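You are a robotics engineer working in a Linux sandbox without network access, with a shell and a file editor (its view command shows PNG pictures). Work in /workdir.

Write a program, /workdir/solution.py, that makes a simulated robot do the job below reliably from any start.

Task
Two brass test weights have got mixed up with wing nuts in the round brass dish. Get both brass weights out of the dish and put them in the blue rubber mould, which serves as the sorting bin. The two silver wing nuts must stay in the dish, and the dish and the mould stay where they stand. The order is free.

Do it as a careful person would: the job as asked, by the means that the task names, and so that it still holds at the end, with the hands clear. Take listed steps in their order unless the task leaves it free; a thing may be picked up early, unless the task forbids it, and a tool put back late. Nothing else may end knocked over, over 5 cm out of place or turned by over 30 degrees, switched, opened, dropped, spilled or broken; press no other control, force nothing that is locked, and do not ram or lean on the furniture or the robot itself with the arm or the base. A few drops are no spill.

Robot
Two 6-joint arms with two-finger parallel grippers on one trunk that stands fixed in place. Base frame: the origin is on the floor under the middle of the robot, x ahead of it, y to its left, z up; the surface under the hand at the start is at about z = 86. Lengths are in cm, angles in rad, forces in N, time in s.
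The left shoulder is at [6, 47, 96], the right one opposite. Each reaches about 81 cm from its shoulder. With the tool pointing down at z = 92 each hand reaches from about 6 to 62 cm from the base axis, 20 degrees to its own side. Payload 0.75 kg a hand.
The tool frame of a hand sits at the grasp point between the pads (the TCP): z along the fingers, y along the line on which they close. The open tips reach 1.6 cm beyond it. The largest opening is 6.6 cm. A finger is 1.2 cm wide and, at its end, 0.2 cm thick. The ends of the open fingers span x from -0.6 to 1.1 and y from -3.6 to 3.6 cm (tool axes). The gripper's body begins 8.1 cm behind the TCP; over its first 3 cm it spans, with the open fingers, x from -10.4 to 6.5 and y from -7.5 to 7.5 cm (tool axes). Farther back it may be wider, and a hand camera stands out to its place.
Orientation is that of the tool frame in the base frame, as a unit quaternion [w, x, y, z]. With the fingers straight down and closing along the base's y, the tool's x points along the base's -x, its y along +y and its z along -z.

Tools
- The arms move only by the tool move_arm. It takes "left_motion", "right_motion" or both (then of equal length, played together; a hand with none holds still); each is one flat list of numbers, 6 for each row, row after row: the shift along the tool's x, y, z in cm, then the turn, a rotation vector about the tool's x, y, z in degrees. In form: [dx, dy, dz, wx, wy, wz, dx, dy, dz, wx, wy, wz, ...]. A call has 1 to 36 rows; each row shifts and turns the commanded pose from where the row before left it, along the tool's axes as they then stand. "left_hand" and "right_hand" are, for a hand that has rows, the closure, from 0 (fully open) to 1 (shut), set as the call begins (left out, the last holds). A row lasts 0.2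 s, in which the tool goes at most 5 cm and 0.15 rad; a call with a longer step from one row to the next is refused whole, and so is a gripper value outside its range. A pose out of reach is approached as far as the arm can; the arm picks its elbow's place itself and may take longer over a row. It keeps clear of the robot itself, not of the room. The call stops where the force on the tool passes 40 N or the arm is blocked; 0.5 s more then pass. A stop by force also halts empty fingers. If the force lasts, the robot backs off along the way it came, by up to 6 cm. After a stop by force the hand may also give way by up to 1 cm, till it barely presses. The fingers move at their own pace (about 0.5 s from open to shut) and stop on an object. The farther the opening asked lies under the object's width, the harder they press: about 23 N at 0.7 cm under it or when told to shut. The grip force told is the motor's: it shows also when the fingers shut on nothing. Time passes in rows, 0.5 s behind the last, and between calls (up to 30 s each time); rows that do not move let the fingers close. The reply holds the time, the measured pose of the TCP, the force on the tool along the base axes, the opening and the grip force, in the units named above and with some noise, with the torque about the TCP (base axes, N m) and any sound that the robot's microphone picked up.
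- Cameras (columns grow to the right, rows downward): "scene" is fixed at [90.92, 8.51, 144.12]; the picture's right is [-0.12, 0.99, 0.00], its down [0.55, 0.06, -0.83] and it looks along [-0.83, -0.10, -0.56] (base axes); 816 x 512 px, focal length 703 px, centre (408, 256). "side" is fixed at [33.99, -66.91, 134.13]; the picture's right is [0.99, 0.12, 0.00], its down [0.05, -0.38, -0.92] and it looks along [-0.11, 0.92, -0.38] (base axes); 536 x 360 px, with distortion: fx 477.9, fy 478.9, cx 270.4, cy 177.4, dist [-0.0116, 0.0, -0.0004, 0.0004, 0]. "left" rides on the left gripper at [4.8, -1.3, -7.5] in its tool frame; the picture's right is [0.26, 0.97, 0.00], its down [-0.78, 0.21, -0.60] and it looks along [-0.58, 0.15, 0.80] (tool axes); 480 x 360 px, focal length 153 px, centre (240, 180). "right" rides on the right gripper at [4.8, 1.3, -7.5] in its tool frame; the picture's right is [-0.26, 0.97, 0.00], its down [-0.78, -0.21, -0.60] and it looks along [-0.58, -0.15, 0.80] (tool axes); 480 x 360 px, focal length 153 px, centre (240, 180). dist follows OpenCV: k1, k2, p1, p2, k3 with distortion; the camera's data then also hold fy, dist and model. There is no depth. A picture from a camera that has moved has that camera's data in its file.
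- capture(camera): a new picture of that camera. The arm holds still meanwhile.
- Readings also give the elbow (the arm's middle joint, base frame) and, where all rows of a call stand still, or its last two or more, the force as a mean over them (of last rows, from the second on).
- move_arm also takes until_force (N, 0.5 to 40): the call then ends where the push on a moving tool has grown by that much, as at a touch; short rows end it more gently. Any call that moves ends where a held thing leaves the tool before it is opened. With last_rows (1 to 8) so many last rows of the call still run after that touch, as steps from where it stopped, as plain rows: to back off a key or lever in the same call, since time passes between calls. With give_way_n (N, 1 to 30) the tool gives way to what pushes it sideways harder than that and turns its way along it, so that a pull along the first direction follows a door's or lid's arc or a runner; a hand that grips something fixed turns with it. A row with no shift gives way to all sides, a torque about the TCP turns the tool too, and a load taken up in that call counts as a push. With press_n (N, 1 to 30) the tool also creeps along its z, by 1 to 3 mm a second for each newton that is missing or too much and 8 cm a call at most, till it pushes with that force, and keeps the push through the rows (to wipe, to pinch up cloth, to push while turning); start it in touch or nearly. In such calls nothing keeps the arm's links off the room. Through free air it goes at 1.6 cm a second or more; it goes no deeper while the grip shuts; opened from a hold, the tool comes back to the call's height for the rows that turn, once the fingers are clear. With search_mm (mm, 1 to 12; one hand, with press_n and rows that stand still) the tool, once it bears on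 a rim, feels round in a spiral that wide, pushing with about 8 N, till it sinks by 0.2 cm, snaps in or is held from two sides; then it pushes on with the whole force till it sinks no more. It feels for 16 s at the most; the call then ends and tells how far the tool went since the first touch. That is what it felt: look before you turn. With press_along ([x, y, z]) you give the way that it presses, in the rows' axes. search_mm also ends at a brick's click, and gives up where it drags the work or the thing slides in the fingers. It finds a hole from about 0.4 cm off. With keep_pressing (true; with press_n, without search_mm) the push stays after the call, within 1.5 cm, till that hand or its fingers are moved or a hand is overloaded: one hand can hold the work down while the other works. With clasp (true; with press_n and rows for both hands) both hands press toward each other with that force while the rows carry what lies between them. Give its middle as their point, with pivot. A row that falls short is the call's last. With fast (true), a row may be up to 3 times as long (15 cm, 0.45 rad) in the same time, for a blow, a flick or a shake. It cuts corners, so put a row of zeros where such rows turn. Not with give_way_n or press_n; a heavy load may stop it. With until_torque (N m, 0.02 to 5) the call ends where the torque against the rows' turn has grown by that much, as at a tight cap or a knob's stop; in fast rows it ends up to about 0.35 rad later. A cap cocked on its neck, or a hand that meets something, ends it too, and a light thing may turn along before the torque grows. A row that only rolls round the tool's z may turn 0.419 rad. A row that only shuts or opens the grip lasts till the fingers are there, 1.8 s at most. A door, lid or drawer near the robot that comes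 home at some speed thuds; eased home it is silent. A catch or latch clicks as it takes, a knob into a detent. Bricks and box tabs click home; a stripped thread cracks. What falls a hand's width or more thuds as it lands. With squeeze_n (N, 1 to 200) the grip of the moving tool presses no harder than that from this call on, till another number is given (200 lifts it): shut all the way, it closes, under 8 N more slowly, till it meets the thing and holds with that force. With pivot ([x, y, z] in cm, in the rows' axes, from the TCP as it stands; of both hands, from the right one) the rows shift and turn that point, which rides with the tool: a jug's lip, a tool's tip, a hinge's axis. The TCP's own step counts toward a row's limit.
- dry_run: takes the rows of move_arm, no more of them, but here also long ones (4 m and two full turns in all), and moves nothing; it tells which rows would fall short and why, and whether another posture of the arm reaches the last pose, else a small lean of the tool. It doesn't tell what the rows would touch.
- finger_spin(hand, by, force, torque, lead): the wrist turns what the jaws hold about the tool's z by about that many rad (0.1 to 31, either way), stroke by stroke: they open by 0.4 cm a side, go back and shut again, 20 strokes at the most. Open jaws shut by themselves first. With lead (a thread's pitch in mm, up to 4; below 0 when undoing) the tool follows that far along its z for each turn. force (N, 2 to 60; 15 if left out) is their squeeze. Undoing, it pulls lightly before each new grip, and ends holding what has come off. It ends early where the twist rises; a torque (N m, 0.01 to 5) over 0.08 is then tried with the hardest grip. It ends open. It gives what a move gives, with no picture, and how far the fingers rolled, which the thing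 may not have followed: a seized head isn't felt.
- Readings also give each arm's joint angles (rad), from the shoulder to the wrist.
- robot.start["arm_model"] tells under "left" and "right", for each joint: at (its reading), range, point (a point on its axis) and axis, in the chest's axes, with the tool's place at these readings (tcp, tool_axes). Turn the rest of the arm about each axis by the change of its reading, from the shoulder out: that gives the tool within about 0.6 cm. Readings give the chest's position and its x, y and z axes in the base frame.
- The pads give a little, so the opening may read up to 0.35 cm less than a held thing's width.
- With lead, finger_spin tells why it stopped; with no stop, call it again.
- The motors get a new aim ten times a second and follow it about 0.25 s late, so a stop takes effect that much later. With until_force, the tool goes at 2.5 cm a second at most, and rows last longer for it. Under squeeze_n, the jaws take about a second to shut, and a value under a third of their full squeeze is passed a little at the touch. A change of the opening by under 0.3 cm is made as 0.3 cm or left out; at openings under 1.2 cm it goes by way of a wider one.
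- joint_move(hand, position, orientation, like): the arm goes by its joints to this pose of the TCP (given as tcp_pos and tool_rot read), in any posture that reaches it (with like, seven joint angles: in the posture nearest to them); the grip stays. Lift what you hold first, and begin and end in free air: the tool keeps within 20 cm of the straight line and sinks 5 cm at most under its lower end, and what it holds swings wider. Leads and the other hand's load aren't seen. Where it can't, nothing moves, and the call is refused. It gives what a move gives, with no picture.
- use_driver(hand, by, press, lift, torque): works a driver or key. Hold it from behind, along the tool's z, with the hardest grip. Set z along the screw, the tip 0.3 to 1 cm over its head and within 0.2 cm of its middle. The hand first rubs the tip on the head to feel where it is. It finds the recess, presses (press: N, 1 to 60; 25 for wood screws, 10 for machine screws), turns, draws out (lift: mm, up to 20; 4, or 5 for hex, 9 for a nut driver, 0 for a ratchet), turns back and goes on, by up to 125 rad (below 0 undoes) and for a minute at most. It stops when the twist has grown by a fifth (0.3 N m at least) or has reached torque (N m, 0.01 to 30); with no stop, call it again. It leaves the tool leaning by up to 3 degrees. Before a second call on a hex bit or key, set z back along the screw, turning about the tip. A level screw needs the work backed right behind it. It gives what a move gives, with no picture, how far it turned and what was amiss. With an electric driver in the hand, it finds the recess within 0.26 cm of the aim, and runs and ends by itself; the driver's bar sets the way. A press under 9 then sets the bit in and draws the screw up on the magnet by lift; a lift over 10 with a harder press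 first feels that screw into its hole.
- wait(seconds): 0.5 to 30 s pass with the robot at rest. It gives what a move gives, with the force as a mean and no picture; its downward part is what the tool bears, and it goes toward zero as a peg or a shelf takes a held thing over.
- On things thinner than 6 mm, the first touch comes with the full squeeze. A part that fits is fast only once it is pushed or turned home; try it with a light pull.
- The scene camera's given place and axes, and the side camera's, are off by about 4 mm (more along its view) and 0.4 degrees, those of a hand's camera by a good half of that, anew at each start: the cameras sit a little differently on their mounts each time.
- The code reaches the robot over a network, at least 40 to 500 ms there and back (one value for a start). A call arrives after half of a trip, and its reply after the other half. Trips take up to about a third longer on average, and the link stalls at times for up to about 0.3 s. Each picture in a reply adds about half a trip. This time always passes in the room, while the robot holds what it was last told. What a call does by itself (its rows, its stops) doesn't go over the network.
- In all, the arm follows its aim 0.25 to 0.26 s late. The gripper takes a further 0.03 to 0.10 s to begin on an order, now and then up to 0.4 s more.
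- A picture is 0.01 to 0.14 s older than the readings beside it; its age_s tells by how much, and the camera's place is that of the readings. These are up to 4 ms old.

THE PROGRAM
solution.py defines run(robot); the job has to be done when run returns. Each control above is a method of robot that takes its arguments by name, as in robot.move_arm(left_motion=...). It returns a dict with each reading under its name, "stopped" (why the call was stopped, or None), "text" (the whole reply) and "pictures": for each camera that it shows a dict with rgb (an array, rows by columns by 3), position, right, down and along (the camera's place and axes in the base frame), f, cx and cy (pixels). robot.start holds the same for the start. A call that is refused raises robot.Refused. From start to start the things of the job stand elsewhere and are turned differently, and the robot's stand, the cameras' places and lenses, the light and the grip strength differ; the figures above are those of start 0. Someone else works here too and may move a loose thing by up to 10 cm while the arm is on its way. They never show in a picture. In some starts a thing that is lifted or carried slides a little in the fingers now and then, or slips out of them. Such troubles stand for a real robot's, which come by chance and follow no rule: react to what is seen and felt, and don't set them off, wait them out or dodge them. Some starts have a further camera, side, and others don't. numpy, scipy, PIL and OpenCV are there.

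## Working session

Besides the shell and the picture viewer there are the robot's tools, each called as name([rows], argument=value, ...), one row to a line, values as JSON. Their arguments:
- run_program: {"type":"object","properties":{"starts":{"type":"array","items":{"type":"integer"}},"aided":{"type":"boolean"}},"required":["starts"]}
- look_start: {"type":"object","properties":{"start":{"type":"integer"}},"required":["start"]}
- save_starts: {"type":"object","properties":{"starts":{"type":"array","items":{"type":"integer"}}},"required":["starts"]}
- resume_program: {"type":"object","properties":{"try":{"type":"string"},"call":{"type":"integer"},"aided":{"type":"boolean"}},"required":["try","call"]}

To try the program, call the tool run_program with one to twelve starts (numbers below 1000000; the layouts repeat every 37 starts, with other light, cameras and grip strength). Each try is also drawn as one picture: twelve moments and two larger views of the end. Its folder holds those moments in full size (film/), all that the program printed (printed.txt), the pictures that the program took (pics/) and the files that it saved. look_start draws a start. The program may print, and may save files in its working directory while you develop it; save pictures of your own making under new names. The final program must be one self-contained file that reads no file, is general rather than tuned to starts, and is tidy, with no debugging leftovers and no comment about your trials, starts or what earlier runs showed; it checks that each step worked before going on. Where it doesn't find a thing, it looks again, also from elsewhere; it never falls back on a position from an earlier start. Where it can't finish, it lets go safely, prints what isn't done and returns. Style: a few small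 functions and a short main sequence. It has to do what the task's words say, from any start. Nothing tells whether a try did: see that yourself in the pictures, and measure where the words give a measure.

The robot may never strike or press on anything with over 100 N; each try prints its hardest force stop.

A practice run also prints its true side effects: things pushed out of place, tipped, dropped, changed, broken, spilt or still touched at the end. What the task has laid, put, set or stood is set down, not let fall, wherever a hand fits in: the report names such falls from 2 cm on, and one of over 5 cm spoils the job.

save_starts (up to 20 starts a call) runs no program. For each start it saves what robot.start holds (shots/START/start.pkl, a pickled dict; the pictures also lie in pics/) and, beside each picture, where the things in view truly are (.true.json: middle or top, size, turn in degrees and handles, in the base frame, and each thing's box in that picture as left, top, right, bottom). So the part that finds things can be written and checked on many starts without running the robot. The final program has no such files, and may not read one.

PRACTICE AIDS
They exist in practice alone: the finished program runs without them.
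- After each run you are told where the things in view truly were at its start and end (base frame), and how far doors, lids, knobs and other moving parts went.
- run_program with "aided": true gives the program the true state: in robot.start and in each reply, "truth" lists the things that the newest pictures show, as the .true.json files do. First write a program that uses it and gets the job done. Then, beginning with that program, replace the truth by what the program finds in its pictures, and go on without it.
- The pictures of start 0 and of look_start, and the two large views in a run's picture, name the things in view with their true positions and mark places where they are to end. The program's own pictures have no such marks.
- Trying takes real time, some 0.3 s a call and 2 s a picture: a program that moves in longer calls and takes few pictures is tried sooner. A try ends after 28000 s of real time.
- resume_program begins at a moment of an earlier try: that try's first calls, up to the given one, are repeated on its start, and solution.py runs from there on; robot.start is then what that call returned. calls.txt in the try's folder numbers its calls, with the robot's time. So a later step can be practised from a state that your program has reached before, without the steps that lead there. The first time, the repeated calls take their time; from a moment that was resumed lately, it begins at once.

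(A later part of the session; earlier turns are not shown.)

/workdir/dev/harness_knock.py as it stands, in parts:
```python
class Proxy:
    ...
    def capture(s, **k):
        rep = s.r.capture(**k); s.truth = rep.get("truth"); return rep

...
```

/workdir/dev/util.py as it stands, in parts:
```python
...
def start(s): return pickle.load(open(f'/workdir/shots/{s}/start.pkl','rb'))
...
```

```bash
cd /workdir && sed -n 520,1000p dev/main.py
```

```text
    patches, count = ndimage.label(wood & (slope < 0.13) & (view.clear > 0.5))
    votes = np.bincount(view.sample(patches, view.project(seeds).round()).astype(int).ravel(), minlength=count + 1)
    votes[0] = 0
    return (votes > 0.15 * votes.max())[patches]


def mount_error(view, pos, rot, width):
    """How far a hand camera sits from its given place, told by the fingers' inner edges."""
    edges = finger_points(width, np.linspace(1.6, -2.0, 12))[:, ::2]
    tips = np.linspace(edges[:, 0, 0], edges[:, 1, 0], 6, axis=1)
    lines = [line[1:-1] for line in (*edges[0], *edges[1], *tips)]

    def outline(shifts, _):
        return join(*[(pos + (line - shifts[:, None]) @ rot.T, rot @ (line[1] - line[0]), True) for line in lines])

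    _, shift, score = align(view, outline, grid(*[(-0.2, 0, 0.2)] * 3), np.r_[RIGID, 0.3, 0.3, 0.3], 4, 1)
    return shift if score > 0.6 else np.zeros(3)


# ---------------------------------------------------------------- moving

class Chain:
    """The joints of an arm, from its model."""

    def __init__(self, model, chest):
        self.used = np.any(model["axis"], axis=1)
        self.at, self.axes, self.points = (np.array(model[key], float)[self.used] for key in ("at", "axis", "point"))
        self.chest, self.tcp = np.array(chest, float), np.array(model["tcp"], float)
        self.tool = Rotation.from_matrix(np.transpose(model["tool_axes"])).as_matrix()

    def forward(self, angles):
        """The tool's position and rotation, and how they change with each joint."""
        rot, shift, axes, points = np.eye(3), self.chest, [], []
        for axis, point, turn in zip(unit(self.axes), self.points, angles - self.at):
            axes.append(rot @ axis)
            points.append(rot @ point + shift)
            step = cv2.Rodrigues(axes[-1] * turn)[0]
            rot, shift = step @ rot, step @ (shift - points[-1]) + points[-1]
        pos = rot @ self.tcp + shift
        return pos, rot @ self.tool, np.c_[np.cross(axes, pos - np.array(points)), axes].T

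    def inverse(self, pos, rot, angles):
        for _ in range(8):
            at, facing, slopes = self.forward(angles)
            step = np.linalg.lstsq(slopes, np.r_[pos - at, turn_between(facing, rot)], rcond=1e-4)[0]
            angles = angles + step / max(abs(step).max() / 0.15, 1)
        return angles


class Arm:
    """One arm. Its poses are true ones: the readings, corrected by the level from its last picture."""

    def __init__(self, robot, name):
        self.robot, self.name, self.reply, self.other = robot, name, robot.start, None
        self.chain = Chain(robot.start["arm_model"][name], robot.start["chest position"])
        self.shoulder = self.chain.chest + self.chain.points[1]
        self.camera = np.array([5.3, 1.3 if name == "right" else -1.3, -8.1])
        self.level, self.holding, self.aim, self.parked = np.zeros(3), None, None, False
        self.command, self.leads = self.reading(), LEADS
        self.mount = mount_error(View(robot.start["pictures"][name]), *self.reading(), self.width)

    @property
    def width(self):
        return self.reply[f"{self.name}_gripper_width"]

    def reading(self):
        rot = Rotation.from_quat(np.roll(self.reply[f"{self.name}_tool_rot"], -1)).as_matrix()
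        return np.array(self.reply[f"{self.name}_tcp_pos"], float), rot

    def angles(self):
        return self.chain.inverse(*self.reading(), np.array(self.reply[f"{self.name}_joint angles"])[self.chain.used])

    def pose(self):
        pos, rot = self.reading()
        return pos + self.level[0] * UP, tilt_of(self.level) @ rot

    def as_read(self, pos, rot):
        return pos - self.level[0] * UP, tilt_of(self.level).T @ rot

    def bearing(self, point):
        return np.arctan2(point[1] - self.shoulder[1], point[0] - self.shoulder[0])

    def wrist(self, pos, rot):
        """Where the wrist is for a pose as read, from the shoulder."""
        return pos - HAND_LENGTH * rot[..., 2] - self.shoulder

    def stretch(self, pos, rot):
        return np.linalg.norm(self.wrist(*self.as_read(pos, rot)), axis=-1)

    def bend(self, pos, rot):
        """By what angle the hand points below the forearm. A wrist that goes straight flips over."""
        wrist, hand = self.wrist(pos, rot), rot[..., 2]
        forearm = np.arcsin(unit(wrist)[..., 2]) - np.arccos(np.minimum(np.linalg.norm(wrist, axis=-1) / ARM_LENGTH, 1))
        return forearm - np.arctan2(hand[..., 2], dot(hand, unit(wrist * [1, 1, 0])))

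    def easy_rotation(self, pos, yaw, most):
        """The steepest rotation, up to the most pitch, with which the arm reaches a place easily."""
        pitches = np.arange(0.15, most, 0.05)
        easy = self.stretch(pos, tool_rotation(yaw, pitches)) < EASY_STRETCH
        return tool_rotation(yaw, pitches[easy].min(initial=most))

    def within_reach(self, pos, rot, limit):
        wrist = self.wrist(pos, rot)
        beyond = np.linalg.norm(wrist[:2]) - np.sqrt(limit ** 2 - wrist[2] ** 2)
        return pos - max(beyond, 0) * unit(wrist * [1, 1, 0])

    def view(self):
        view = View(self.robot.capture(camera=self.name)["pictures"][self.name])
        pos, rot = self.reading()
        view.eye, view.pivot, view.slack = view.eye + rot @ self.mount, pos, np.array([0.4, 0.04, 0.04])
        for finger in finger_points(self.width, FINGER[:, 0]):
            view = view.without(view.cover(pos + finger @ rot.T), 3)
        return view.levelled(self.level)

    def order(self, control, **arguments):
        try:
            self.reply = control(**arguments)
        except self.robot.Refused as refusal:
            self.command = self.reading()
            raise Setback(f"the {self.name} arm refused to move: {refusal}") from refusal

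    def send(self, rows, **options):
        """Play rows and tell whether they ran out.

        A stop sets both arms' commands to their readings. A stretched arm's own friction can read as a push.
        """
        width = self.width
        self.order(self.robot.move_arm, **{f"{self.name}_motion": np.ravel(rows).tolist()}, **options)
        stopped = self.reply["stopped"]
        if stopped:
            self.command, self.other.command = self.reading(), self.other.reading()
            dbg("    STOP", self.stretch(*self.pose()), stopped, self.reply[f"{self.name}_wrist_force"], self.reply["clock"])  # DBG
        if self.holding and self.width < 0.35:
            self.holding = None
            raise Setback("the weight slipped out")
        if self.holding and self.width < 4 * KNOB < width:
            print("The weight slid down to its knob.")
            dbg("    SLID", width, self.width, self.reply["clock"])  # DBG
            self.holding = self.dangling(self.pose()[1])
        if stopped and self.stretch(*self.pose()) < EASY_STRETCH + 0.3:
            raise Setback(f"the {self.name} arm stopped: {stopped}")
        return not stopped

    def rows_to(self, pos, rot):
        """Rows that take the commanded pose there."""
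        start, frame = self.command
        shift, turn = pos - start, turn_between(frame, rot)
        count = int(max(np.linalg.norm(shift) / 4.8, np.linalg.norm(turn) / 0.145)) + 1
        frames = Rotation.from_rotvec(np.arange(count)[:, None] * turn / count).as_matrix() @ frame
        self.command = pos, rot
        return np.c_[shift @ frames, np.degrees(turn @ frames)] / count

    def glide(self, pos, rot, step):
        """Go straight to a pose as read. Each joint is commanded ahead by what its friction holds it back."""
        start, frame = self.reading()
        turn = turn_between(frame, rot)
        count = int(max(np.linalg.norm(pos - start) / step, np.linalg.norm(turn) / 0.1)) + 1
        limit = max(EASY_STRETCH, np.linalg.norm(self.wrist(start, frame)), np.linalg.norm(self.wrist(pos, rot)))
        angles = since = self.angles()
        lead, way, rows = self.chain.inverse(*self.command, angles) - angles, np.zeros(6), []
        for share in np.arange(1, count + 1) / count:
            place, facing = start + share * (pos - start), cv2.Rodrigues(share * turn)[0] @ frame
            angles = self.chain.inverse(self.within_reach(place, facing, limit), facing, angles)
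            moving = abs(angles - since) > 0.002
            way, since = np.where(moving, np.sign(angles - since), way), np.where(moving, angles, since)
            load = np.r_[1, max(apart(self.wrist(place, facing), np.zeros(2)) / 52, 0.4), np.ones(4)]
            lead = np.select([way < 0, way > 0], load * self.leads, np.clip(lead, *load * self.leads))
            rows.extend(self.rows_to(*self.chain.forward(angles + lead)[:2]))
        self.parked = False
        if all(self.send(rows[first:first + 36]) for first in range(0, len(rows), 36)):
            learned = self.leads + (angles - self.angles()) * (0.4 * abs(way) + 0.2 * np.array([-way, way]))
            self.leads = np.clip(learned, LEADS - LEAD_RANGE, LEADS + LEAD_RANGE)
        MOVES.append((self.name, pos - start, self.reading()[0] - pos, way, angles - self.angles(), self.leads, self.reply["clock"]))  # DBG

    def go(self, pos, rot, step, tolerance, limit=EASY_STRETCH):
        """Glide till the tool is as near to a pose as it reaches, three times at most; tell whether it is."""
        pos, rot = self.as_read(pos, rot)
        pos, leads = self.within_reach(pos, rot, limit), self.leads
        for tries in range(4):
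            at, facing = self.reading()
            there = np.linalg.norm(pos - at) < tolerance
            if tries and step < 1: dbg("      err", at - pos)  # DBG
            if tries == 2 and at[2] > pos[2] + tolerance + 0.45:
                self.leads = leads
                raise Setback(f"the {self.name} hand is blocked on its way down")
            if tries == 3 or there and np.linalg.norm(turn_between(facing, rot)) < 0.02 + tolerance / 10:
                return there
            self.glide(pos, rot, step)

    def rise(self, z):
        if self.pose()[0][2] < Dish.rim + 2:
            self.withdraw()
        pos, rot = self.pose()
        if pos[2] < z and not self.go(vec(*pos[:2], z), rot, 1.0, 1.0) and self.pose()[0][2] < z - 1.5:
            raise Setback(f"the {self.name} arm cannot rise")

    def dangling(self, rot):
        """The held weight as it would hang from the fingertips by its knob."""
        _, body, height = SIZES[self.holding.name]
        return replace(self.holding, middle=TIPS - (height - 0.5 - body / 2) * rot[2], axis=rot[2])

    def safe_height(self, rot):
        """An empty hand crosses over everything. A weight is carried low, but clears the rims even if it slides."""
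        if not self.holding:
            return HIGH
        held, slid = ((weight.hull() @ rot[2]).min() for weight in (self.holding, self.dangling(rot)))
        return max(Dish.rim + 1.5 - held, Dish.rim + 0.6 - slid, TALLEST + 0.5 - self.camera @ rot[2])

    def travel(self, pos, rot):
        """Cross to above a pose."""
        height = max(self.safe_height(rot), self.safe_height(self.pose()[1]))
        if apart(pos, self.pose()[0]) > 5 or np.linalg.norm(turn_between(self.pose()[1], rot)) > 0.4:
            self.rise(height)
            if not self.go(vec(*pos[:2], max(pos[2], height)), rot, 2.0 if self.holding else 3.0, 2.0):
                raise Setback(f"the {self.name} arm is held up")

    def approach(self, pos, rot, height):
        """Come to a height over a pose. The higher that is, the more the tool may swing out to ease the stretch."""
        over, hinge = pos + height * (UP if self.holding else way_out(rot)), np.cross(heading(self.bearing(pos)), UP)
        swings = Rotation.from_rotvec(np.outer(np.linspace(0, 0.03 * height, 12), hinge)).as_matrix() @ rot
        swing = swings[np.maximum(self.stretch(over, swings), EASY_STRETCH).argmin()]
        self.aim = pos, rot
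        self.go(over, swing, 0.9, 0.22 + 0.1 * height, FULL_STRETCH)
        dbg(f"    at +{height}: {self.pose()[0]} stretch {self.stretch(*self.pose()):.2f} t {self.reply['clock']}")  # DBG

    def withdraw(self):
        try:
            self.approach(*self.pose(), HOVER)
        finally:
            self.aim = None

    def grip(self, width):
        self.holding = None
        self.send(np.zeros((3, 6)), **{f"{self.name}_hand": float(np.clip(1 - width / FULL_OPENING, 0, 1))})

    def park(self):
        """Take the hand out of the way. A wrist that has flipped over is brought back to its first posture."""
        if self.parked or self.holding:
            return
        place = vec(24, 0.7 * self.shoulder[1], 108)
        rot = tool_rotation(self.bearing(place), 0.0)
        self.rise(HIGH)
        with suppress(Setback):
            self.go(place, rot, 3.0, 2.0)
        if abs(self.angles()[3]) > np.pi / 2:
            self.order(self.robot.joint_move, hand=self.name, position=place.tolist(),
                       orientation=np.roll(Rotation.from_matrix(rot).as_quat(), 1).tolist(),
                       like=list(self.robot.start[f"{self.name}_joint angles"]))
            self.command, self.leads = self.reading(), LEADS
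        self.parked = apart(self.pose()[0], place) < 5


# ---------------------------------------------------------------- planning

class Scene:
    """What has been seen: vessels, weights, nuts, and for each cell of the bench how high things may reach there."""
    cells = vec(*np.mgrid[10:91, -60:61], BENCH)

    def __init__(self):
        self.vessels, self.weights, self.failed_poses = {}, {}, []
        self.nuts, self.first_headings, self.nuts_in_view = {}, {}, 0
        self.dish_home = None  # where the dish stood before a finger first went into it
        self.bare, self.tops = np.zeros(self.cells.shape[:2], bool), np.full(self.cells.shape[:2], TALLEST)
        self.clutter = self.tops.copy()  # the tops of what has been there all along
        self.first_views, self.new_brass = [], self.bare.copy()

    def cell(self, points):
        index = np.clip(np.round(points[..., :2] - self.cells[0, 0, :2]), 0, np.array(self.bare.shape) - 1).astype(int)
        return index[..., 0], index[..., 1]

    def vessel_at(self, point):
        return next((vessel for vessel in self.vessels.values() if vessel.outside(point) < 0), None)

    def floor_at(self, point):
        vessel = self.vessel_at(point)
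        return vessel.floor if vessel else BENCH

    def missing(self):
        return [name for name in SIZES if name not in self.weights]

    def unsorted(self):
        return [weight for weight in self.weights.values() if not isinstance(self.vessel_at(weight.middle), Mould)]

    def turned_nuts(self):
        return [nut for nut in self.nuts.values() if abs(nut.turn_to(self.first_headings[nut.name])) > 0.44]

    def dish_shifted(self):
        return self.dish_home is not None and apart(self.dish_home, self.vessels[Dish].middle) > 1.8

    def update(self, vessel):
        """Take a vessel's new pose; what was in it goes along."""
        old = self.vessels.get(type(vessel), vessel)
        for things in (self.weights, self.nuts):
            inside = [thing for thing in things.values() if self.vessel_at(thing.middle) is old]
            things.update((thing.name, thing.moved(vessel.middle - old.middle)) for thing in inside)
        self.vessels[type(vessel)] = vessel

    def hidden(self, view):
        return np.any([view.cover(vessel.hull()) for vessel in self.vessels.values()], 0)

    def only(self, view, vessel):
        """The view cut down to the inside of a vessel or, for None, to the open bench."""
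        rest = ~view.cover(vessel.contour(vessel.rim, vessel.wall + 0.15)) if vessel else self.hidden(view)
        return view.without(rest, 1)

    def wood(self, view):
        seeds = [vessel.contour(BENCH, -gap) for vessel in self.vessels.values() for gap in (2, 4, 6)]
        return find_bench(self.only(view, None), np.concatenate(seeds + [self.cells[self.bare][::10]]))

    def chart(self, view):
        """Lower the tops wherever the view looks past them onto the bench or a vessel."""
        wood = self.wood(view)
        for height in range(0, 14, 2):
            low = wood | self.hidden(view) if BENCH + height > Dish.rim else wood
            low = ndimage.binary_erosion(ndimage.binary_closing(low, iterations=2), iterations=3)
            free = view.shows(low, self.cells + height * UP)
            self.tops = np.minimum(self.tops, np.where(free, BENCH + height, TALLEST))
        self.clutter = np.minimum(self.clutter, self.tops)

    def chart_anew(self, views):
        """Chart the bench from the fixed cameras. Nothing stands on the vessels or before the bench's edge."""
        on_vessel = np.any([vessel.outside(self.cells) < 1.5 for vessel in self.vessels.values()], 0)
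        self.bare = np.any([view.shows(self.wood(view), self.cells) for view in views], 0)
        corners = cv2.convexHull(cv2.findNonZero(np.uint8(self.bare | on_vessel)))
        bench = cv2.fillConvexPoly(np.zeros(self.bare.shape), corners, 1)
        self.tops = np.select([on_vessel, (np.cumsum(bench, 0) < 4) & bench.any(0)], [Dish.rim, BENCH], TALLEST)
        self.first_views = self.first_views or views
        for view in views:
            self.chart(view)

    def has_room(self, pos, rot):
        """Whether the broad part of the hand stays over the charted bench; beyond it, things may be of any height."""
        return (self.tops[self.cell(pos + HAND_BAR @ rot.T)] < TALLEST).all()

    def note_nuts(self, view):
        """Each nut in view is taken for the known one next to it. A hidden one stays where it was last seen."""
        def shifts(names):
            return sum(apart(nut.middle, self.nuts[name].middle) if name in self.nuts else 3
                       for name, nut in zip(names, found))

        found = find_nuts(self.only(view, self.vessels[Dish]), self.vessels[Dish])
        for name, nut in zip(min(NUTS, NUTS[::-1], key=shifts), found):
            self.nuts[name] = replace(nut, name=name)
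            self.first_headings.setdefault(name, nut.axis)
        self.nuts_in_view = len(found)

    def uncovered(self, view, vessel):
        """The view of a vessel's inside or of the bench, without the weights that are known."""
        view = self.only(view, vessel)
        for weight in self.weights.values():
            view = view.without(view.cover(weight.hull()))
        return view

    def look_into(self, view, vessel, names):
        """Note those of the named weights that a view shows in a vessel."""
        places = disc(vessel.middle, 6, 0.33)
        places = places[vessel.outside(places) < -vessel.wall - 0.9]
        for weight in find_weights(self.uncovered(view, vessel), names, places, vessel.floor):
            self.weights[weight.name] = weight

    def recount(self, view, vessel):
        """Find the weights in a vessel anew. One that is hidden from this view stays where it was last seen."""
        before = [self.weights.pop(w.name) for w in list(self.weights.values()) if vessel.outside(w.middle) < 0]
        self.look_into(view, vessel, [weight.name for weight in before])
        self.look_into(view, vessel, self.missing())
        for old in before:
            replaced = any(w.name == old.name or apart(w.middle, old.middle) < 1.5 for w in self.weights.values())
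            if not replaced and self.uncovered(view, vessel).shows(1, old.hull()).mean() < 0.7:
                self.weights[old.name] = old

    def on_bench(self, points):
        return ndimage.binary_dilation(self.bare, iterations=6)[self.cell(points)]

    def brass_spots(self, view, first):
        """The places on the bench where a fixed camera shows brass, and at first showed neither that nor an arm."""
        now, before = (seen.masks["brass"] & ~self.wood(seen) for seen in (view, first))
        changed = (abs(view.light - first.light).max(-1) > 0.2) & (first.rgb.max(-1) > 100)
        new = ndimage.binary_opening(now & ~before & changed, iterations=2)
        cells = self.uncovered(view, None).shows(new, self.cells + 1.2 * UP) & self.on_bench(self.cells)
        self.new_brass = ndimage.binary_dilation(cells, iterations=3)
        spots, count = ndimage.label(self.new_brass)
        return [self.cells[spots == i + 1].mean(0) for i in range(count)]

    def strays(self, view, near):
        """What looks like a missing weight on the bench near a point. Amid clutter, only new brass counts."""
        view, places = self.uncovered(view, None), vec(*disc(near, 14, 0.33).T, BENCH + 1.2)
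        places = places[view.shows(view.masks["brass"] & ~self.wood(view), places) & self.on_bench(places)]
        sight = at_height(places[:, None], view.eye, np.arange(BENCH + 1, TALLEST))
        tops = ndimage.maximum_filter(self.clutter, 4)[self.cell(sight)]
        clear = (tops < np.maximum(sight[..., 2], Dish.rim) + 0.5).all(1) | self.new_brass[self.cell(places)]
        return find_weights(view, self.missing(), places[clear, :2], BENCH)

    def wall_gap(self, points, camera, target):
        """The least gap from each set of points, and from each camera's housing, to the vessels' walls."""
        z, gaps = points[..., 2], []
        for vessel in self.vessels.values():
            outside, beside = vessel.outside(points), abs(vessel.outside(camera) + vessel.wall / 2) - vessel.wall / 2
            gaps.append(np.maximum(-outside - vessel.wall if vessel.outside(target) < 0 else outside, z - vessel.rim))
            gaps.append(np.maximum(beside, camera[..., 2] - vessel.rim) - 1.1 + 0 * z)
        return np.min(gaps, axis=(0, 2))

    def risk(self, arm, pos, rot, span, play, thing, goal=None):
        """What speaks against each tool pose at a thing, or with it at a goal: tight gaps, posture, setbacks."""
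        pos, rot, load = pos[:, None], rot[:, None], [] if goal is None else [thing.hull()]
        fingers = pos + turned(rot, opened(FINGER_BACKS, span + play))
        sweep = [pos + turned(rot, opened(PADS, span + share * play)) for share in (0, 0.5, 1)]
        body, camera = pos + turned(rot, HAND_BODY), pos + turned(rot, arm.camera)
        hand, target = np.concatenate([fingers, body] + load, 1), goal if load else thing.middle
        gaps = np.array([self.wall_gap(hand, camera, target), hand[..., 2].min(1) - self.floor_at(target) + 0.4])
        lower = np.concatenate([fingers] + sweep + load, 1)
        upper = np.concatenate([fingers[:, 6::7], body, camera - UP], 1)
        tops = ndimage.maximum_filter(self.tops, 3)[self.cell(upper)]
        tall = np.clip(tops - np.maximum(upper[..., 2], BENCH + 6), 0, 2).sum(1)
        stretch, bend = arm.stretch(pos, rot)[:, 0], arm.bend(pos, rot)[:, 0]
        cost = (sum(10 * excess(0.8, gaps) + 60 * excess(-0.1, gaps)) + 2 * np.log1p(tall)
                + 0.25 * excess(stretch, 56.5) + 8 * excess(stretch, 58.2) + 1000 * excess(0.4, bend))
        self.info = f"gap {gaps[0, 0]:.2f} floor {gaps[1, 0] - 0.4:.2f} tall {tall[0]:.1f} stretch {stretch[0]:.1f} bend {bend[0]:.2f} pos {pos[0, 0]}"  # DBG
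        for other in (*self.weights.values(), *self.nuts.values()):
            if other.name != thing.name and apart(other.middle, pos).min() < 8:
                near = other.gap(lower).min(1)
                cost += 10 * excess(0.8, near) + 80 * excess(0.35 if isinstance(other, Nut) else 0, near)
                if near[0] < 0.8: self.info = self.info.replace("pos", f"{other.name} {near[0]:.2f} pos")  # DBG
        for place, facing in self.failed_poses:
            cost += 5 * (apart(pos[:, 0], place) < 2) * np.exp(-((rot - facing) ** 2).sum((1, 2, 3)) / 0.3)
        return cost

    def handover_spot(self, arms):
        """A bare place on the bench that both arms reach well, or None."""
        room = ndimage.distance_transform_edt(self.bare)
        gap = np.min([vessel.outside(self.cells) for vessel in self.vessels.values()], 0)
        reach = np.max([apart(self.cells, arm.shoulder) for arm in arms], 0)
        cost = 0.04 * excess(reach, 58) + 0.3 * excess(9, room) + 0.3 * excess(7, gap)
        cost[room < 3.5] = np.inf
        dbg(f"    handover {self.cells.reshape(-1, 3)[cost.argmin()]} cost {cost.min():.1f} room {room.ravel()[cost.argmin()]:.1f} gap {gap.ravel()[cost.argmin()]:.1f}")  # DBG
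        return self.cells.reshape(-1, 3)[cost.argmin()] if np.isfinite(cost.min()) else None


# A grasp: yaw from the arm's bearing, pitch, play of the opening, depth of the fingertips, place across them, roll.
GRASP = [(-1.9, 1.9), (-0.6, 1.0), (0.6, 1.7), (0.55, 2.1), (-0.5, 1.35), (-0.6, 0.6)]
KNOB_GRASP = GRASP[:3] + [(-1, -1)] + GRASP[4:]  # a depth below zero stands for the knob
# A set-down: yaw, pitch, play, height over the floor, x and y from the mould's middle.
SET_DOWN = [(-1.6, 1.6), (-0.6, 1.0), (0.6, 1.2), (0.2, 3.5), (-4.5, 4.5), (-4.5, 4.5)]
# A pinch on a nut's wing: yaw, pitch, opening, roll, and by its sign which wing.
PINCH = [(-1.9, 1.9), (-0.6, 1.0), (1.6, 3.2), (-0.15, 0.15), (-1, 1)]


def optimise(cost, limits, near=None):
    """The least cost within the limits, or near a point, and where it lies; each round varies the best points."""
    random, (low, high) = np.random.default_rng(0), np.transpose(limits)
    if near is not None:
        low, high = np.clip([near - 0.12 * (high - low), near + 0.12 * (high - low)], low, high)
    points = random.uniform(low, high, (2000, len(low)))
    for _ in range(28 if near is None else 12):
        best = points[np.argsort(cost(points))[:20]]
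        parents, one, other = random.choice(best, (3, 400))
        jumps = 0.5 * (high - low) * 0.02 ** random.random((400, 1)) * random.normal(size=parents.shape)
        children = parents + (one - other) * random.random((400, 1)) + jumps * (random.random(parents.shape) < 0.3)
        points = np.r_[best, np.clip(children, low, high)]
    return cost(points[:1])[0], points[0]


def cheapest(plans):
    return min(plans, key=lambda plan: plan[0])


def weight_of_width(width):
    """The weight that alone fills a grip of this width, across or by its ends; or None."""
    return next((name for name, (radius, _, height) in SIZES.items()
                 for size in (2 * radius, height) if -0.25 < width - size < 0.03), None)


def grasp_pose(arm, weight, grasp):
    """The tool's position and rotation, and the weight's width between the fingers."""
    yaw, pitch, _, depth, across, roll = grasp.T[:len(GRASP)]
    rot = tool_rotation(arm.bearing(weight.middle) + yaw, pitch, 0 if weight.upright else roll)
    _, body, height = SIZES[weight.name]
    if np.all(depth < 0):
        return weight.middle + (height - body / 2) * UP - turned(rot, vec(across, 0, FINGERTIP - 0.8)), rot, 2 * KNOB
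    reach = rot[..., 1] @ (weight.hull() - weight.middle).T
    top, tips = body / 2 if weight.upright else 0.3, vec(across, -(reach.max(-1) + reach.min(-1)) / 2, FINGERTIP)
    return weight.middle + (top - depth)[..., None] * way_out(rot) - turned(rot, tips), rot, np.ptp(reach, axis=-1)
```

```bash
cd /workdir && sed -n 1000,1451p dev/main.py
```

```text
    return weight.middle + (top - depth)[..., None] * way_out(rot) - turned(rot, tips), rot, np.ptp(reach, axis=-1)


def set_down_pose(scene, arm, held, spot, set_down):
    """The tool's position and rotation that put a held weight at a spot on the bench or, for None, in the mould."""
    yaw, pitch, _, drop, x, y = set_down.T
    middle = scene.vessels[Mould].middle if spot is None else spot
    rot = tool_rotation(arm.bearing(middle) + yaw, pitch)
    hull = held.moved(0, rot).hull()
    foot = vec(hull[..., 0].mean(-1), hull[..., 1].mean(-1), hull[..., 2].min(-1))
    return middle + vec(x * (spot is None), y * (spot is None), drop) - foot, rot


def set_down_cost(scene, arm, held, span, spot, set_downs):
    yaw, pitch, play, drop, x, y = set_downs.T
    pos, rot = set_down_pose(scene, arm, held, spot, set_downs)
    weight = held.moved(pos, rot)
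    lean = np.arccos(np.clip(weight.axis[:, 2], -1, 1))
    others = [w.middle for w in scene.weights.values() if w.name != held.name and w not in scene.unsorted()]
    crowding = 0 if spot is not None else 4 - apart(others[0], weight.middle) if others else 2.3 - np.hypot(x, y)
    return (scene.risk(arm, pos, rot, span, play, weight, scene.vessels[Mould].middle if spot is None else spot)
            + 0.2 * yaw ** 2 + (pitch / 0.6) ** 2 - 2 * (play - 1.2) + 1.5 * drop + 8 * excess(drop, 1.2)
            + (np.minimum(lean, abs(lean - np.pi / 2) + 0.1) / 0.2) ** 2 + excess(crowding, 0))


def trip_cost(scene, arm, weight, spot, trips):
    """The cost of each grasp together with its set-down. A lying weight is best taken across, else by its ends."""
    grasps, set_downs = np.hsplit(trips, [len(GRASP)])
    yaw, pitch, play, depth, across, roll = grasps.T
    pos, rot, span = grasp_pose(arm, weight, grasps)
    radius, body, _ = SIZES[weight.name]
    endwise = (rot[..., 1] @ weight.axis) ** 2
    deepest, narrow = (body - 0.45, 1) if weight.upright else (radius - 0.15, 0.15 + endwise)
    shallow = np.where(depth < 0, 7, 2.5 * (deepest - depth) ** 2 + 15 * excess(1.1, depth))
    cost = (scene.risk(arm, pos, rot, span, play, weight) + 0.2 * yaw ** 2 + (pitch / 0.6) ** 2 + (roll / 0.3) ** 2
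            + 2 * (1.7 - play) ** 2 + 20 * excess(1.0, play) + shallow
            + 30 * narrow * (across - 0.4) ** 2 + 100 * endwise * (1 - endwise) + 3 * endwise)
    scene.info1 = scene.info  # DBG
    return cost + set_down_cost(scene, arm, weight.in_hand(pos, rot), span, spot, set_downs)


def plan_trip(scene, arm, weight, spot, near=None):
    """The best trip and its cost. Where room or reach is short, a standing weight is taken by its knob."""
    cost, trip = cheapest(optimise(lambda trips: trip_cost(scene, arm, weight, spot, trips), grasp + SET_DOWN, near)
                          for grasp in ([GRASP, KNOB_GRASP] if weight.upright else [GRASP]))
    if cost < 60: dbg(f"    trip {arm.name} to {spot} cost {cost:.1f}: {np.degrees(trip[[0, 1, 5]]).round()} {trip[2:5]} {scene.info1} -> {np.degrees(trip[6:8]).round()} {trip[8:]} {scene.info}")  # DBG
    return cost, trip


def plan_set_down(scene, arm, spot, near=None):
    return optimise(lambda ways: set_down_cost(scene, arm, arm.holding, arm.width + 0.1, spot, ways), SET_DOWN, near)
_plan_set_down = plan_set_down  # DBG
def plan_set_down(scene, arm, spot, near=None):  # DBG
    cost, way = _plan_set_down(scene, arm, spot, near)  # DBG
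    dbg(f"    set down {arm.name} at {spot} cost {cost:.1f}: {np.degrees(way[:2]).round()} {way[2:]} {scene.info}")  # DBG
    return cost, way  # DBG


def plan_route(scene, arms, weight):
    """The arm, its trip and, where the weight is better taken anew from the bench, the spot for that."""
    routes = [(*plan_trip(scene, arm, weight, None), arm, None) for arm in arms]
    spot = scene.handover_spot(arms) if cheapest(routes)[0] > 10 else None
    if spot is not None and apart(spot, weight.middle) > 5:
        for arm in arms:
            cost, trip = plan_trip(scene, arm, weight, spot)
            if cost < HOPELESS:
                held = weight.in_hand(*grasp_pose(arm, weight, trip)[:2])
                landed = held.moved(*set_down_pose(scene, arm, held, spot, trip[len(GRASP):])).resting(BENCH)
                onward = min(plan_trip(scene, other, landed, None)[0] for other in arms)
                routes.append((cost + 6 + onward, trip, arm, spot))
    cost, trip, arm, spot = cheapest(routes)
    dbg("    ROUTE", arm.name, spot, [round(float(r[0]), 1) for r in routes])  # DBG
    if cost > HOPELESS:
        raise Setback(f"no arm can bring the {weight.name} weight to the mould")
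    return arm, trip, spot


def pinch_pose(arm, nut, pinch):
    yaw, pitch, _, roll, wing = pinch.T
    rot = tool_rotation(arm.bearing(nut.middle) + yaw, pitch, roll)
    return nut.middle + 1.35 * np.sign(wing)[..., None] * nut.axis - rot @ TIPS, rot


def pinch_cost(scene, arm, nut, pinches):
    """Shutting fingers turn a wing their own way, unless it stands too far across them."""
    yaw, pitch, opening, roll, _ = pinches.T
    pos, rot = pinch_pose(arm, nut, pinches)
    wanted = nut.turn_to(scene.first_headings[nut.name])
    gain = np.sign(wanted) * nut.turn_to(np.cross(rot[..., 1], UP))
    return (scene.risk(arm, pos, rot, opening, 0, replace(nut, name="wing")) + 0.2 * yaw ** 2 + (pitch / 0.6) ** 2
            + (roll / 0.2) ** 2 + (3.2 - opening) ** 2
            + 20 * abs(gain - min(abs(wanted), 0.6)) + 300 * excess(gain, 0.6) + HOPELESS * (gain < 0.15))


def plan_pinch(scene, arms, nut):
    """The arm and the pinch that turn a nut back toward its first heading."""
    cost, pinch, arm = cheapest((*optimise(lambda pinches: pinch_cost(scene, arm, nut, pinches), PINCH), arm)
                                for arm in arms)
    pinch_cost(scene, arm, nut, pinch[None]); dbg(f"    PINCH {nut.middle} {nut.axis} {arm.name} cost {cost:.1f} {pinch} {scene.info}")  # DBG
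    if cost > HOPELESS / 2:
        raise Setback("no arm can turn the wing nut back")
    return arm, pinch


# ---------------------------------------------------------------- the job

class Job:
    def __init__(self, robot):
        self.robot, self.scene = robot, Scene()
        left, right = self.arms = [Arm(robot, name) for name in HANDS]
        left.other, right.other = right, left
        self.cameras = [name for name in robot.start["pictures"] if name not in HANDS]
        self.clue = None  # where a weight was last seen or held

    def holder(self):
        return next((arm for arm in self.arms if arm.holding), None)

    def nearest_arm(self, point):
        return min(self.arms, key=lambda arm: apart(arm.shoulder, point))

    def take_turn(self, arm):
        for other in self.arms:
            if other is not arm:
                other.park()

    def fixed_views(self):
        self.take_turn(None)
        return [View(self.robot.capture(camera=name)["pictures"][name]) for name in self.cameras]

    def overlook(self, arm, point, side):
        """Bring the hand's camera to look down on the point, from as far to the given side as there is room."""
        self.take_turn(arm)
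        if arm.width < FULL_OPENING - 0.5:
            arm.rise(BENCH + 9)
            arm.grip(FULL_OPENING)
        for yaw in arm.bearing(point) + np.linspace(side, 0, 4):
            pos = vec(*point[:2], TALLEST - 1 if self.scene.vessel_at(point) else HIGH - 1) - 4 * heading(yaw)
            rot = arm.easy_rotation(pos, yaw, 0.5)
            if self.scene.has_room(pos, rot):
                break
        arm.travel(pos, rot)
        arm.aim = pos, rot
        arm.go(pos, rot, 1.5, 1.0)
        arm.aim = None

    def views_of_bench(self, fixed):
        """The fixed views, then as many from the hands as are asked for."""
        yield from fixed
        for point in () if self.holder() else LOOKOUTS:
            self.overlook(self.nearest_arm(point), point, 0)
            yield self.nearest_arm(point).view()

    def survey(self):
        """Find the dish and the mould, and chart the bench round them."""
        fixed = self.fixed_views()
        for kind in (Dish, Mould):
            anywhere = kind(np.r_[WORK_MIDDLE[:2], kind.turns[0]])
            found = (find_vessel(view, anywhere, WORK_RADIUS)[0] for view in self.views_of_bench(fixed))
            vessel = next(filter(None, found), self.scene.vessels.get(kind))
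            if not vessel:
                raise Setback(f"the {kind.name} is not in sight")
            self.scene.update(vessel)
        self.scene.chart_anew(fixed)
        if self.clue is None:
            self.clue = self.scene.vessels[Dish].middle

    def look(self, arm, point, reach):
        """A hand picture, levelled against the vessel next to a point, and that vessel if seen within the reach."""
        known = min(self.scene.vessels.values(), key=lambda vessel: vessel.outside(point))
        vessel, view = None, arm.view()
        if view.eye[2] > known.rim + 2.5:
            vessel, view = find_vessel(view, known, reach)
        if vessel:
            self.scene.update(vessel)
            arm.level = view.level
        LOG.append((known.name, {k: v for k, v in view.__dict__.items() if k in ("rgb", "f", "centre", "eye", "axes", "pivot", "level")}, arm.name, arm.pose(), arm.width, [v.pose for v in self.scene.vessels.values()]))  # DBG
        return view, vessel

    def inspect(self, arm, point, side=0.0):
        """Look for the missing weights at a point. What is seen off to the side is looked at again from above."""
        scene = self.scene
        for _ in range(3):
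            expected = scene.vessel_at(point)
            point = expected.middle if expected else point
            dbg(f"  inspect {expected and expected.name} {point} {arm.name} {side} missing {scene.missing()}")  # DBG
            self.overlook(arm, point, side)
            view, vessel = self.look(arm, point, 13)
            if expected and not vessel:
                return
            if expected and apart(vessel.middle, point) > 3:
                point = vessel.middle
                continue
            if expected:
                scene.chart(view)
                if isinstance(vessel, Dish):
                    scene.note_nuts(view)
                scene.recount(view, vessel)
            for weight in scene.strays(view, point)[:1]:
                if expected or apart(weight.middle, point) > 2.5:
                    point = weight.middle
                    break
                scene.weights[weight.name] = weight
            else:
                return

    def search(self):
        """Look for the missing weights with all cameras; from other sides too, unless one waits to be carried."""
        scene = self.scene
        for side in np.roll(SIDES, len(scene.failed_poses)):
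            points = [vessel.middle for vessel in scene.vessels.values()]
            points.sort(key=lambda point: apart(point, self.clue))
            self.visit(points if scene.vessel_at(self.clue) else [self.clue] + points, side)
            for view, first in zip(self.fixed_views(), scene.first_views) if scene.missing() else ():
                for vessel, levelled in [find_vessel(view, known, 3.5) for known in scene.vessels.values()]:
                    if vessel:
                        scene.update(vessel)
                        scene.look_into(levelled, vessel, scene.missing())
                self.visit(scene.brass_spots(view, first), side)
            if scene.unsorted():
                return
        self.visit(LOOKOUTS, 0.0)

    def visit(self, points, side):
        for point in points:
            if self.scene.missing():
                self.inspect(self.nearest_arm(point), point, side)

    def follow(self, arm, weight, first):
        """The weight in a new hand picture."""
        scene, inside = self.scene, self.scene.vessel_at(weight.middle)
        view, vessel = self.look(arm, weight.middle, 3.5)
        if first and vessel and isinstance(inside, Dish):
            scene.note_nuts(view)
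        expected = scene.weights[weight.name]
        view = scene.only(view, scene.vessel_at(expected.middle))
        if not first and view.shows(1, expected.hull()).mean() < 0.6:
            dbg("      hidden")  # DBG
            return expected
        seen = track_weight(view, expected, slack=1.6 if first and not inside else 0.6,
                            rise=0.1 if vessel else 0.3, lean=0.02 if weight.upright else 0.1)
        if seen.score < GOOD_MATCH - 0.1 or first and inside and not vessel:
            raise Setback(f"the {weight.name} weight is no longer where it was")
        scene.weights[weight.name] = seen
        return seen

    def come_down(self, arm, weight, trip, spot):
        """Bring the open fingers round a weight in steps, with a look after each; give weight and trip anew."""
        arm.travel(*grasp_pose(arm, weight, trip)[:2])
        for height in DESCENT + (0.0,):
            pos, rot, span = grasp_pose(arm, weight, trip)
            if height > 1 and abs(arm.width - span - trip[2]) > 0.3:
                arm.grip(span + trip[2])
            if np.linalg.norm(arm.pose()[0] - pos) > 0.25:
                arm.approach(pos, rot, height)
                weight = self.follow(arm, weight, height == HOVER)
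            if height == HOVER:
                trip = plan_trip(self.scene, arm, weight, spot, trip)[1]
                if self.scene.dish_home is None and isinstance(self.scene.vessel_at(weight.middle), Dish):
                    self.scene.dish_home = self.scene.vessels[Dish].middle
        return weight, trip

    def pick(self, arm, weight, trip, spot):
        """Grip a weight and lift it."""
        self.take_turn(arm)
        self.clue = weight.middle
        weight, trip = self.come_down(arm, weight, trip, spot)
        pos, _, span = grasp_pose(arm, weight, trip)
        opening, miss, held = arm.width, arm.pose()[0] - pos, weight.in_hand(*arm.pose())
        dbg(f"    miss {miss}")  # DBG
        if apart(miss, np.zeros(2)) > 0.6 or miss[2] > max(trip[3] - 0.4, 0.35):
            raise Setback("the fingers did not get round the weight")
        arm.grip(0)
        dbg(f"    gripped {arm.width} span {span:.2f} held {held.middle} {held.axis}")  # DBG
        by_knob = trip[3] < 0 and KNOB < arm.width < 4 * KNOB
        held.name = weight.name if by_knob else weight_of_width(arm.width)
        if not held.name or abs(arm.width - span + 0.1) > 0.55 and not by_knob:
            arm.grip(opening)
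            raise Setback("the grip missed the weight")
        self.scene.weights = {name: w for name, w in self.scene.weights.items() if name not in (weight.name, held.name)}
        arm.holding = held.moved(vec(0, -held.hull()[:, 1].max() / 2 - held.hull()[:, 1].min() / 2, 0))
        arm.withdraw()

    def check_hold(self, arm, view):
        """See how the weight sits in the fingers."""
        seen = track_weight(view, arm.holding.moved(*arm.pose()), 0.4, 0.3, 0.15)
        if seen.score > GOOD_MATCH:
            arm.holding = seen.in_hand(*arm.pose())
        dbg(f"    hold {arm.holding.middle} {arm.holding.axis} width {arm.width}")  # DBG

    def lower(self, arm, spot, way):
        """Bring the held weight down to its place in steps, with a look after each; give the set-down anew."""
        scene = self.scene
        arm.travel(*set_down_pose(scene, arm, arm.holding, spot, way))
        for height in DESCENT:
            arm.approach(*set_down_pose(scene, arm, arm.holding, spot, way), height)
            place = scene.vessels[Mould].middle if spot is None else spot
            view, vessel = self.look(arm, place, 3.5) if height else (arm.view(), None)
            if spot is None and not vessel and height > 1:
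                raise Setback("the mould is no longer where it was")
            self.check_hold(arm, view)
            if height > 1:
                way = plan_set_down(scene, arm, spot, way)[1]
        return way

    def put(self, arm, spot):
        """Set the held weight down at a spot on the bench or, for None, in the mould, and see that it is there."""
        scene = self.scene
        self.take_turn(arm)
        cost, way = plan_set_down(scene, arm, spot)
        if spot is None and cost > HOPELESS / 2:
            spot = scene.handover_spot(self.arms)
            cost, way = plan_set_down(scene, arm, spot)
        if cost > HOPELESS:
            raise Setback("there is no place to set the weight down")
        _, _, play, drop, _, _ = self.lower(arm, spot, way)
        weight = arm.holding.moved(*arm.pose())
        fall = weight.hull()[:, 2].min() - scene.floor_at(weight.middle)
        dbg(f"    release at {weight.middle} {weight.axis} fall {fall:.2f}")  # DBG
        if fall > drop + 1.0 or spot is None and scene.vessels[Mould].outside(weight.middle) > -1.2:
            raise Setback("the weight did not get down to its place")
        arm.grip(arm.width + 0.1 + play)
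        arm.withdraw()
        if spot is None:
            scene.weights[weight.name] = weight.resting(Mould.floor)
        self.clue = weight.middle
        self.inspect(arm, weight.middle)

    def sort_weights(self):
        """Carry weights till none is found outside the mould."""
        for _ in range(ATTEMPTS):
            arm, spot = self.holder(), None
            if not arm:
                self.search()
                if not self.scene.unsorted():
                    return
                weight = max(self.scene.unsorted(), key=lambda w: (not self.scene.vessel_at(w.middle), w.score))
                dbg(f"TRIP {weight.name} {weight.middle} {weight.axis}")  # DBG
                arm, trip, spot = plan_route(self.scene, self.arms, weight)
                self.pick(arm, weight, trip, spot)
            self.put(arm, spot)

    def turn_back(self, nut):
        """Come down on a wing of a nut in steps and pinch it, without lifting the nut."""
        arm, pinch = plan_pinch(self.scene, self.arms, nut)
        self.take_turn(arm)
        arm.travel(*pinch_pose(arm, nut, pinch))
        arm.grip(pinch[2])
        for height in DESCENT:
            arm.approach(*pinch_pose(arm, nut, pinch), height)
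            view, dish = self.look(arm, nut.middle, 3.5)
            if dish:
                self.scene.note_nuts(view)
            seen = self.scene.nuts[nut.name]
            if apart(seen.middle, nut.middle) > 2.5 or abs(seen.axis @ nut.axis) < 0.9 or height == HOVER and not dish:
                raise Setback("the wing nut is no longer where it was")
            nut = replace(nut, middle=seen.middle)
        arm.grip(0)
        dbg(f"    pinched {arm.width}")  # DBG
        arm.grip(pinch[2])
        arm.withdraw()

    def slide_back(self, arm):
        """Push the dish back to where it stood, with shut fingers against the nearer side of its rim."""
        home, middle = self.scene.dish_home, self.scene.vessels[Dish].middle
        way, yaw = unit(home - middle), arm.bearing(middle)
        rim = (Dish.rim - Dish.floor - 1.5) * UP - np.copysign(Dish.corner, way @ heading(yaw)) * way
        start, end = middle + rim - 2.4 * way, home + rim - 0.8 * way
        dbg(f"    SLIDE {middle} to {home}")  # DBG
        arm.grip(0)
        for tips in (start + HOVER * UP, start, end, end - way):
            rot = arm.easy_rotation(tips, yaw, 0.9)
            arm.go(tips - rot @ TIPS, rot, 0.6, 0.5)
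        arm.withdraw()

    def check_dish(self):
        """Look till the dish and both nuts are seen lying as they did; put right what was knocked on the way."""
        scene = self.scene
        arm = self.nearest_arm(scene.vessels[Dish].middle)
        for side in 3 * SIDES:
            self.inspect(arm, scene.vessels[Dish].middle, side)
            if scene.dish_shifted():
                self.slide_back(arm)
            elif scene.turned_nuts():
                self.turn_back(scene.turned_nuts()[0])
            elif scene.nuts_in_view == len(NUTS):
                return

    def back_off(self):
        """Lift the hands clear and forget what may have changed."""
        for arm in self.arms:
            if arm.aim:
                self.scene.failed_poses.append(arm.aim)
            if not arm.parked:
                self.clue, arm.aim = arm.pose()[0], None
                with suppress(Setback):
                    arm.rise(arm.safe_height(arm.pose()[1]))
        for weight in () if self.holder() else self.scene.unsorted():
            del self.scene.weights[weight.name]

    def let_go(self, arm):
        """Stand a weight that can't be brought home on the bench, or else lower it where it is till it rests."""
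        with suppress(Setback):
            self.put(arm, self.scene.handover_spot(self.arms))
        if arm.holding:
            pos, rot = arm.pose()
            drop = arm.holding.moved(pos, rot).hull()[:, 2].min() - self.scene.floor_at(pos)
            with suppress(Setback):
                arm.go(pos - drop * UP, rot, 0.5, 0.5)
            arm.grip(arm.width + 1.0)

    def clear_hands(self):
        with suppress(Setback):
            if self.holder():
                self.let_go(self.holder())
        for arm in self.arms:
            with suppress(Setback):
                arm.park()

    def report(self):
        left = self.scene.missing() + [weight.name for weight in self.scene.unsorted()]
        for name in SIZES:
            print(f"The {name} weight is {'not seen ' if name in left else ''}in the mould.")
        if self.scene.turned_nuts() or self.scene.nuts_in_view < len(NUTS):
            print("A wing nut is not seen lying in the dish as before.")
        if self.scene.dish_shifted():
            print("The dish is not back where it stood.")


def run(robot):
    job = Job(robot)
    for _ in range(ATTEMPTS):
        try:
            job.survey()
            job.sort_weights()
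            job.check_dish()
            break
        except Setback as setback:
            print(f"Looking again: {setback}.")
            dbg("SETBACK", setback)  # DBG
            job.back_off()
    job.clear_hands()
    job.report()


_run = run  # DBG
def run(robot):  # DBG
    if "left" not in robot.start["pictures"]:  # DBG
        robot.start.update(robot.wait(seconds=2))  # DBG
        for name in ("left", "right", "scene", "side"):  # DBG
            with suppress(Exception): robot.start["pictures"][name] = robot.capture(camera=name)["pictures"][name]  # DBG
    try: _run(robot)  # DBG
    finally: pickle.dump((LOG, MOVES), open("log.pkl", "wb")); open("dbg.txt", "w").write("\n".join(TEXT) + "\n")  # DBG
```

```bash
cd /workdir && tail -25 runs/049_start2/calls.txt | cut -c1-260; cat runs/049_start2/printed.txt | tail; ls runs/049_start2 runs/049_start2/pics | tail -30
```

```text
223 329.7 s move_arm
224 331.9 s move_arm
225 333.5 s move_arm
226 335.1 s move_arm
227 337.6 s move_arm
228 338.8 s move_arm
229 338.9 s capture
230 341.5 s move_arm
231 343.5 s move_arm
232 344.9 s move_arm
233 347.7 s move_arm
234 347.7 s capture
235 349.4 s move_arm
236 349.4 s capture
237 350.9 s move_arm
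238 351.7 s move_arm
239 352.4 s move_arm
240 352.5 s capture
241 353.7 s move_arm
242 353.7 s capture
243 355.3 s move_arm
244 361.2 s move_arm
245 363.4 s move_arm
246 365.8 s move_arm
247 368.6 s move_arm
Looking again: the grip missed the weight.
Looking again: HARNESS dropped it over the dish.
Looking again: HARNESS dropped it over the dish.
The large weight is in the mould.
The small weight is in the mould.
A wing nut is not seen lying in the dish as before.
207_right.json
207_right.png
209_right.json
209_right.png
212_right.json
212_right.png
216_right.json
216_right.png
225_right.json
225_right.png
230_right.json
230_right.png
232_right.json
232_right.png
235_right.json
235_right.png
240_right.json
240_right.png
248_right.json
248_right.png
263_right.json
263_right.png
268_right.json
268_right.png
270_right.json
270_right.png
274_right.json
274_right.png
277_right.json
277_right.png
```

```bash
cd /workdir && cat > solution.py <<'EOF'
import numpy as np
def run(robot):
    print(robot.start["text"])
    r = robot.move_arm(right_motion=[0.0]*18, right_hand=1-2.29/6.6)
    print(r["text"])
    r = robot.capture(camera="right")
    r = robot.move_arm(right_motion=[0.0]*18, right_hand=1-2.29/6.6)
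    print(r["text"])
    r = robot.capture(camera="right")
EOF
grep -n "pinched" -A1 runs/049_start2/dbg.txt; awk '{print}' runs/049_start2/calls.txt | awk 'NR>1{d=$2-p; if (d>5) print $0, d} {p=$2}'
```

```text
289:    pinched 0.0
290-      err [-0.09  0.1  -0.46]
--
314:    pinched 0.0
315-      err [-0.21  0.27 -0.63]
--
348:    pinched 0.0
349-      err [-0.11 -0.17 -0.82]
8 16.7 s move_arm 7.1
34 52.2 s move_arm 7.4
57 101.2 s move_arm 18.3
116 185.2 s move_arm 8.1
244 361.2 s move_arm 5.9
```

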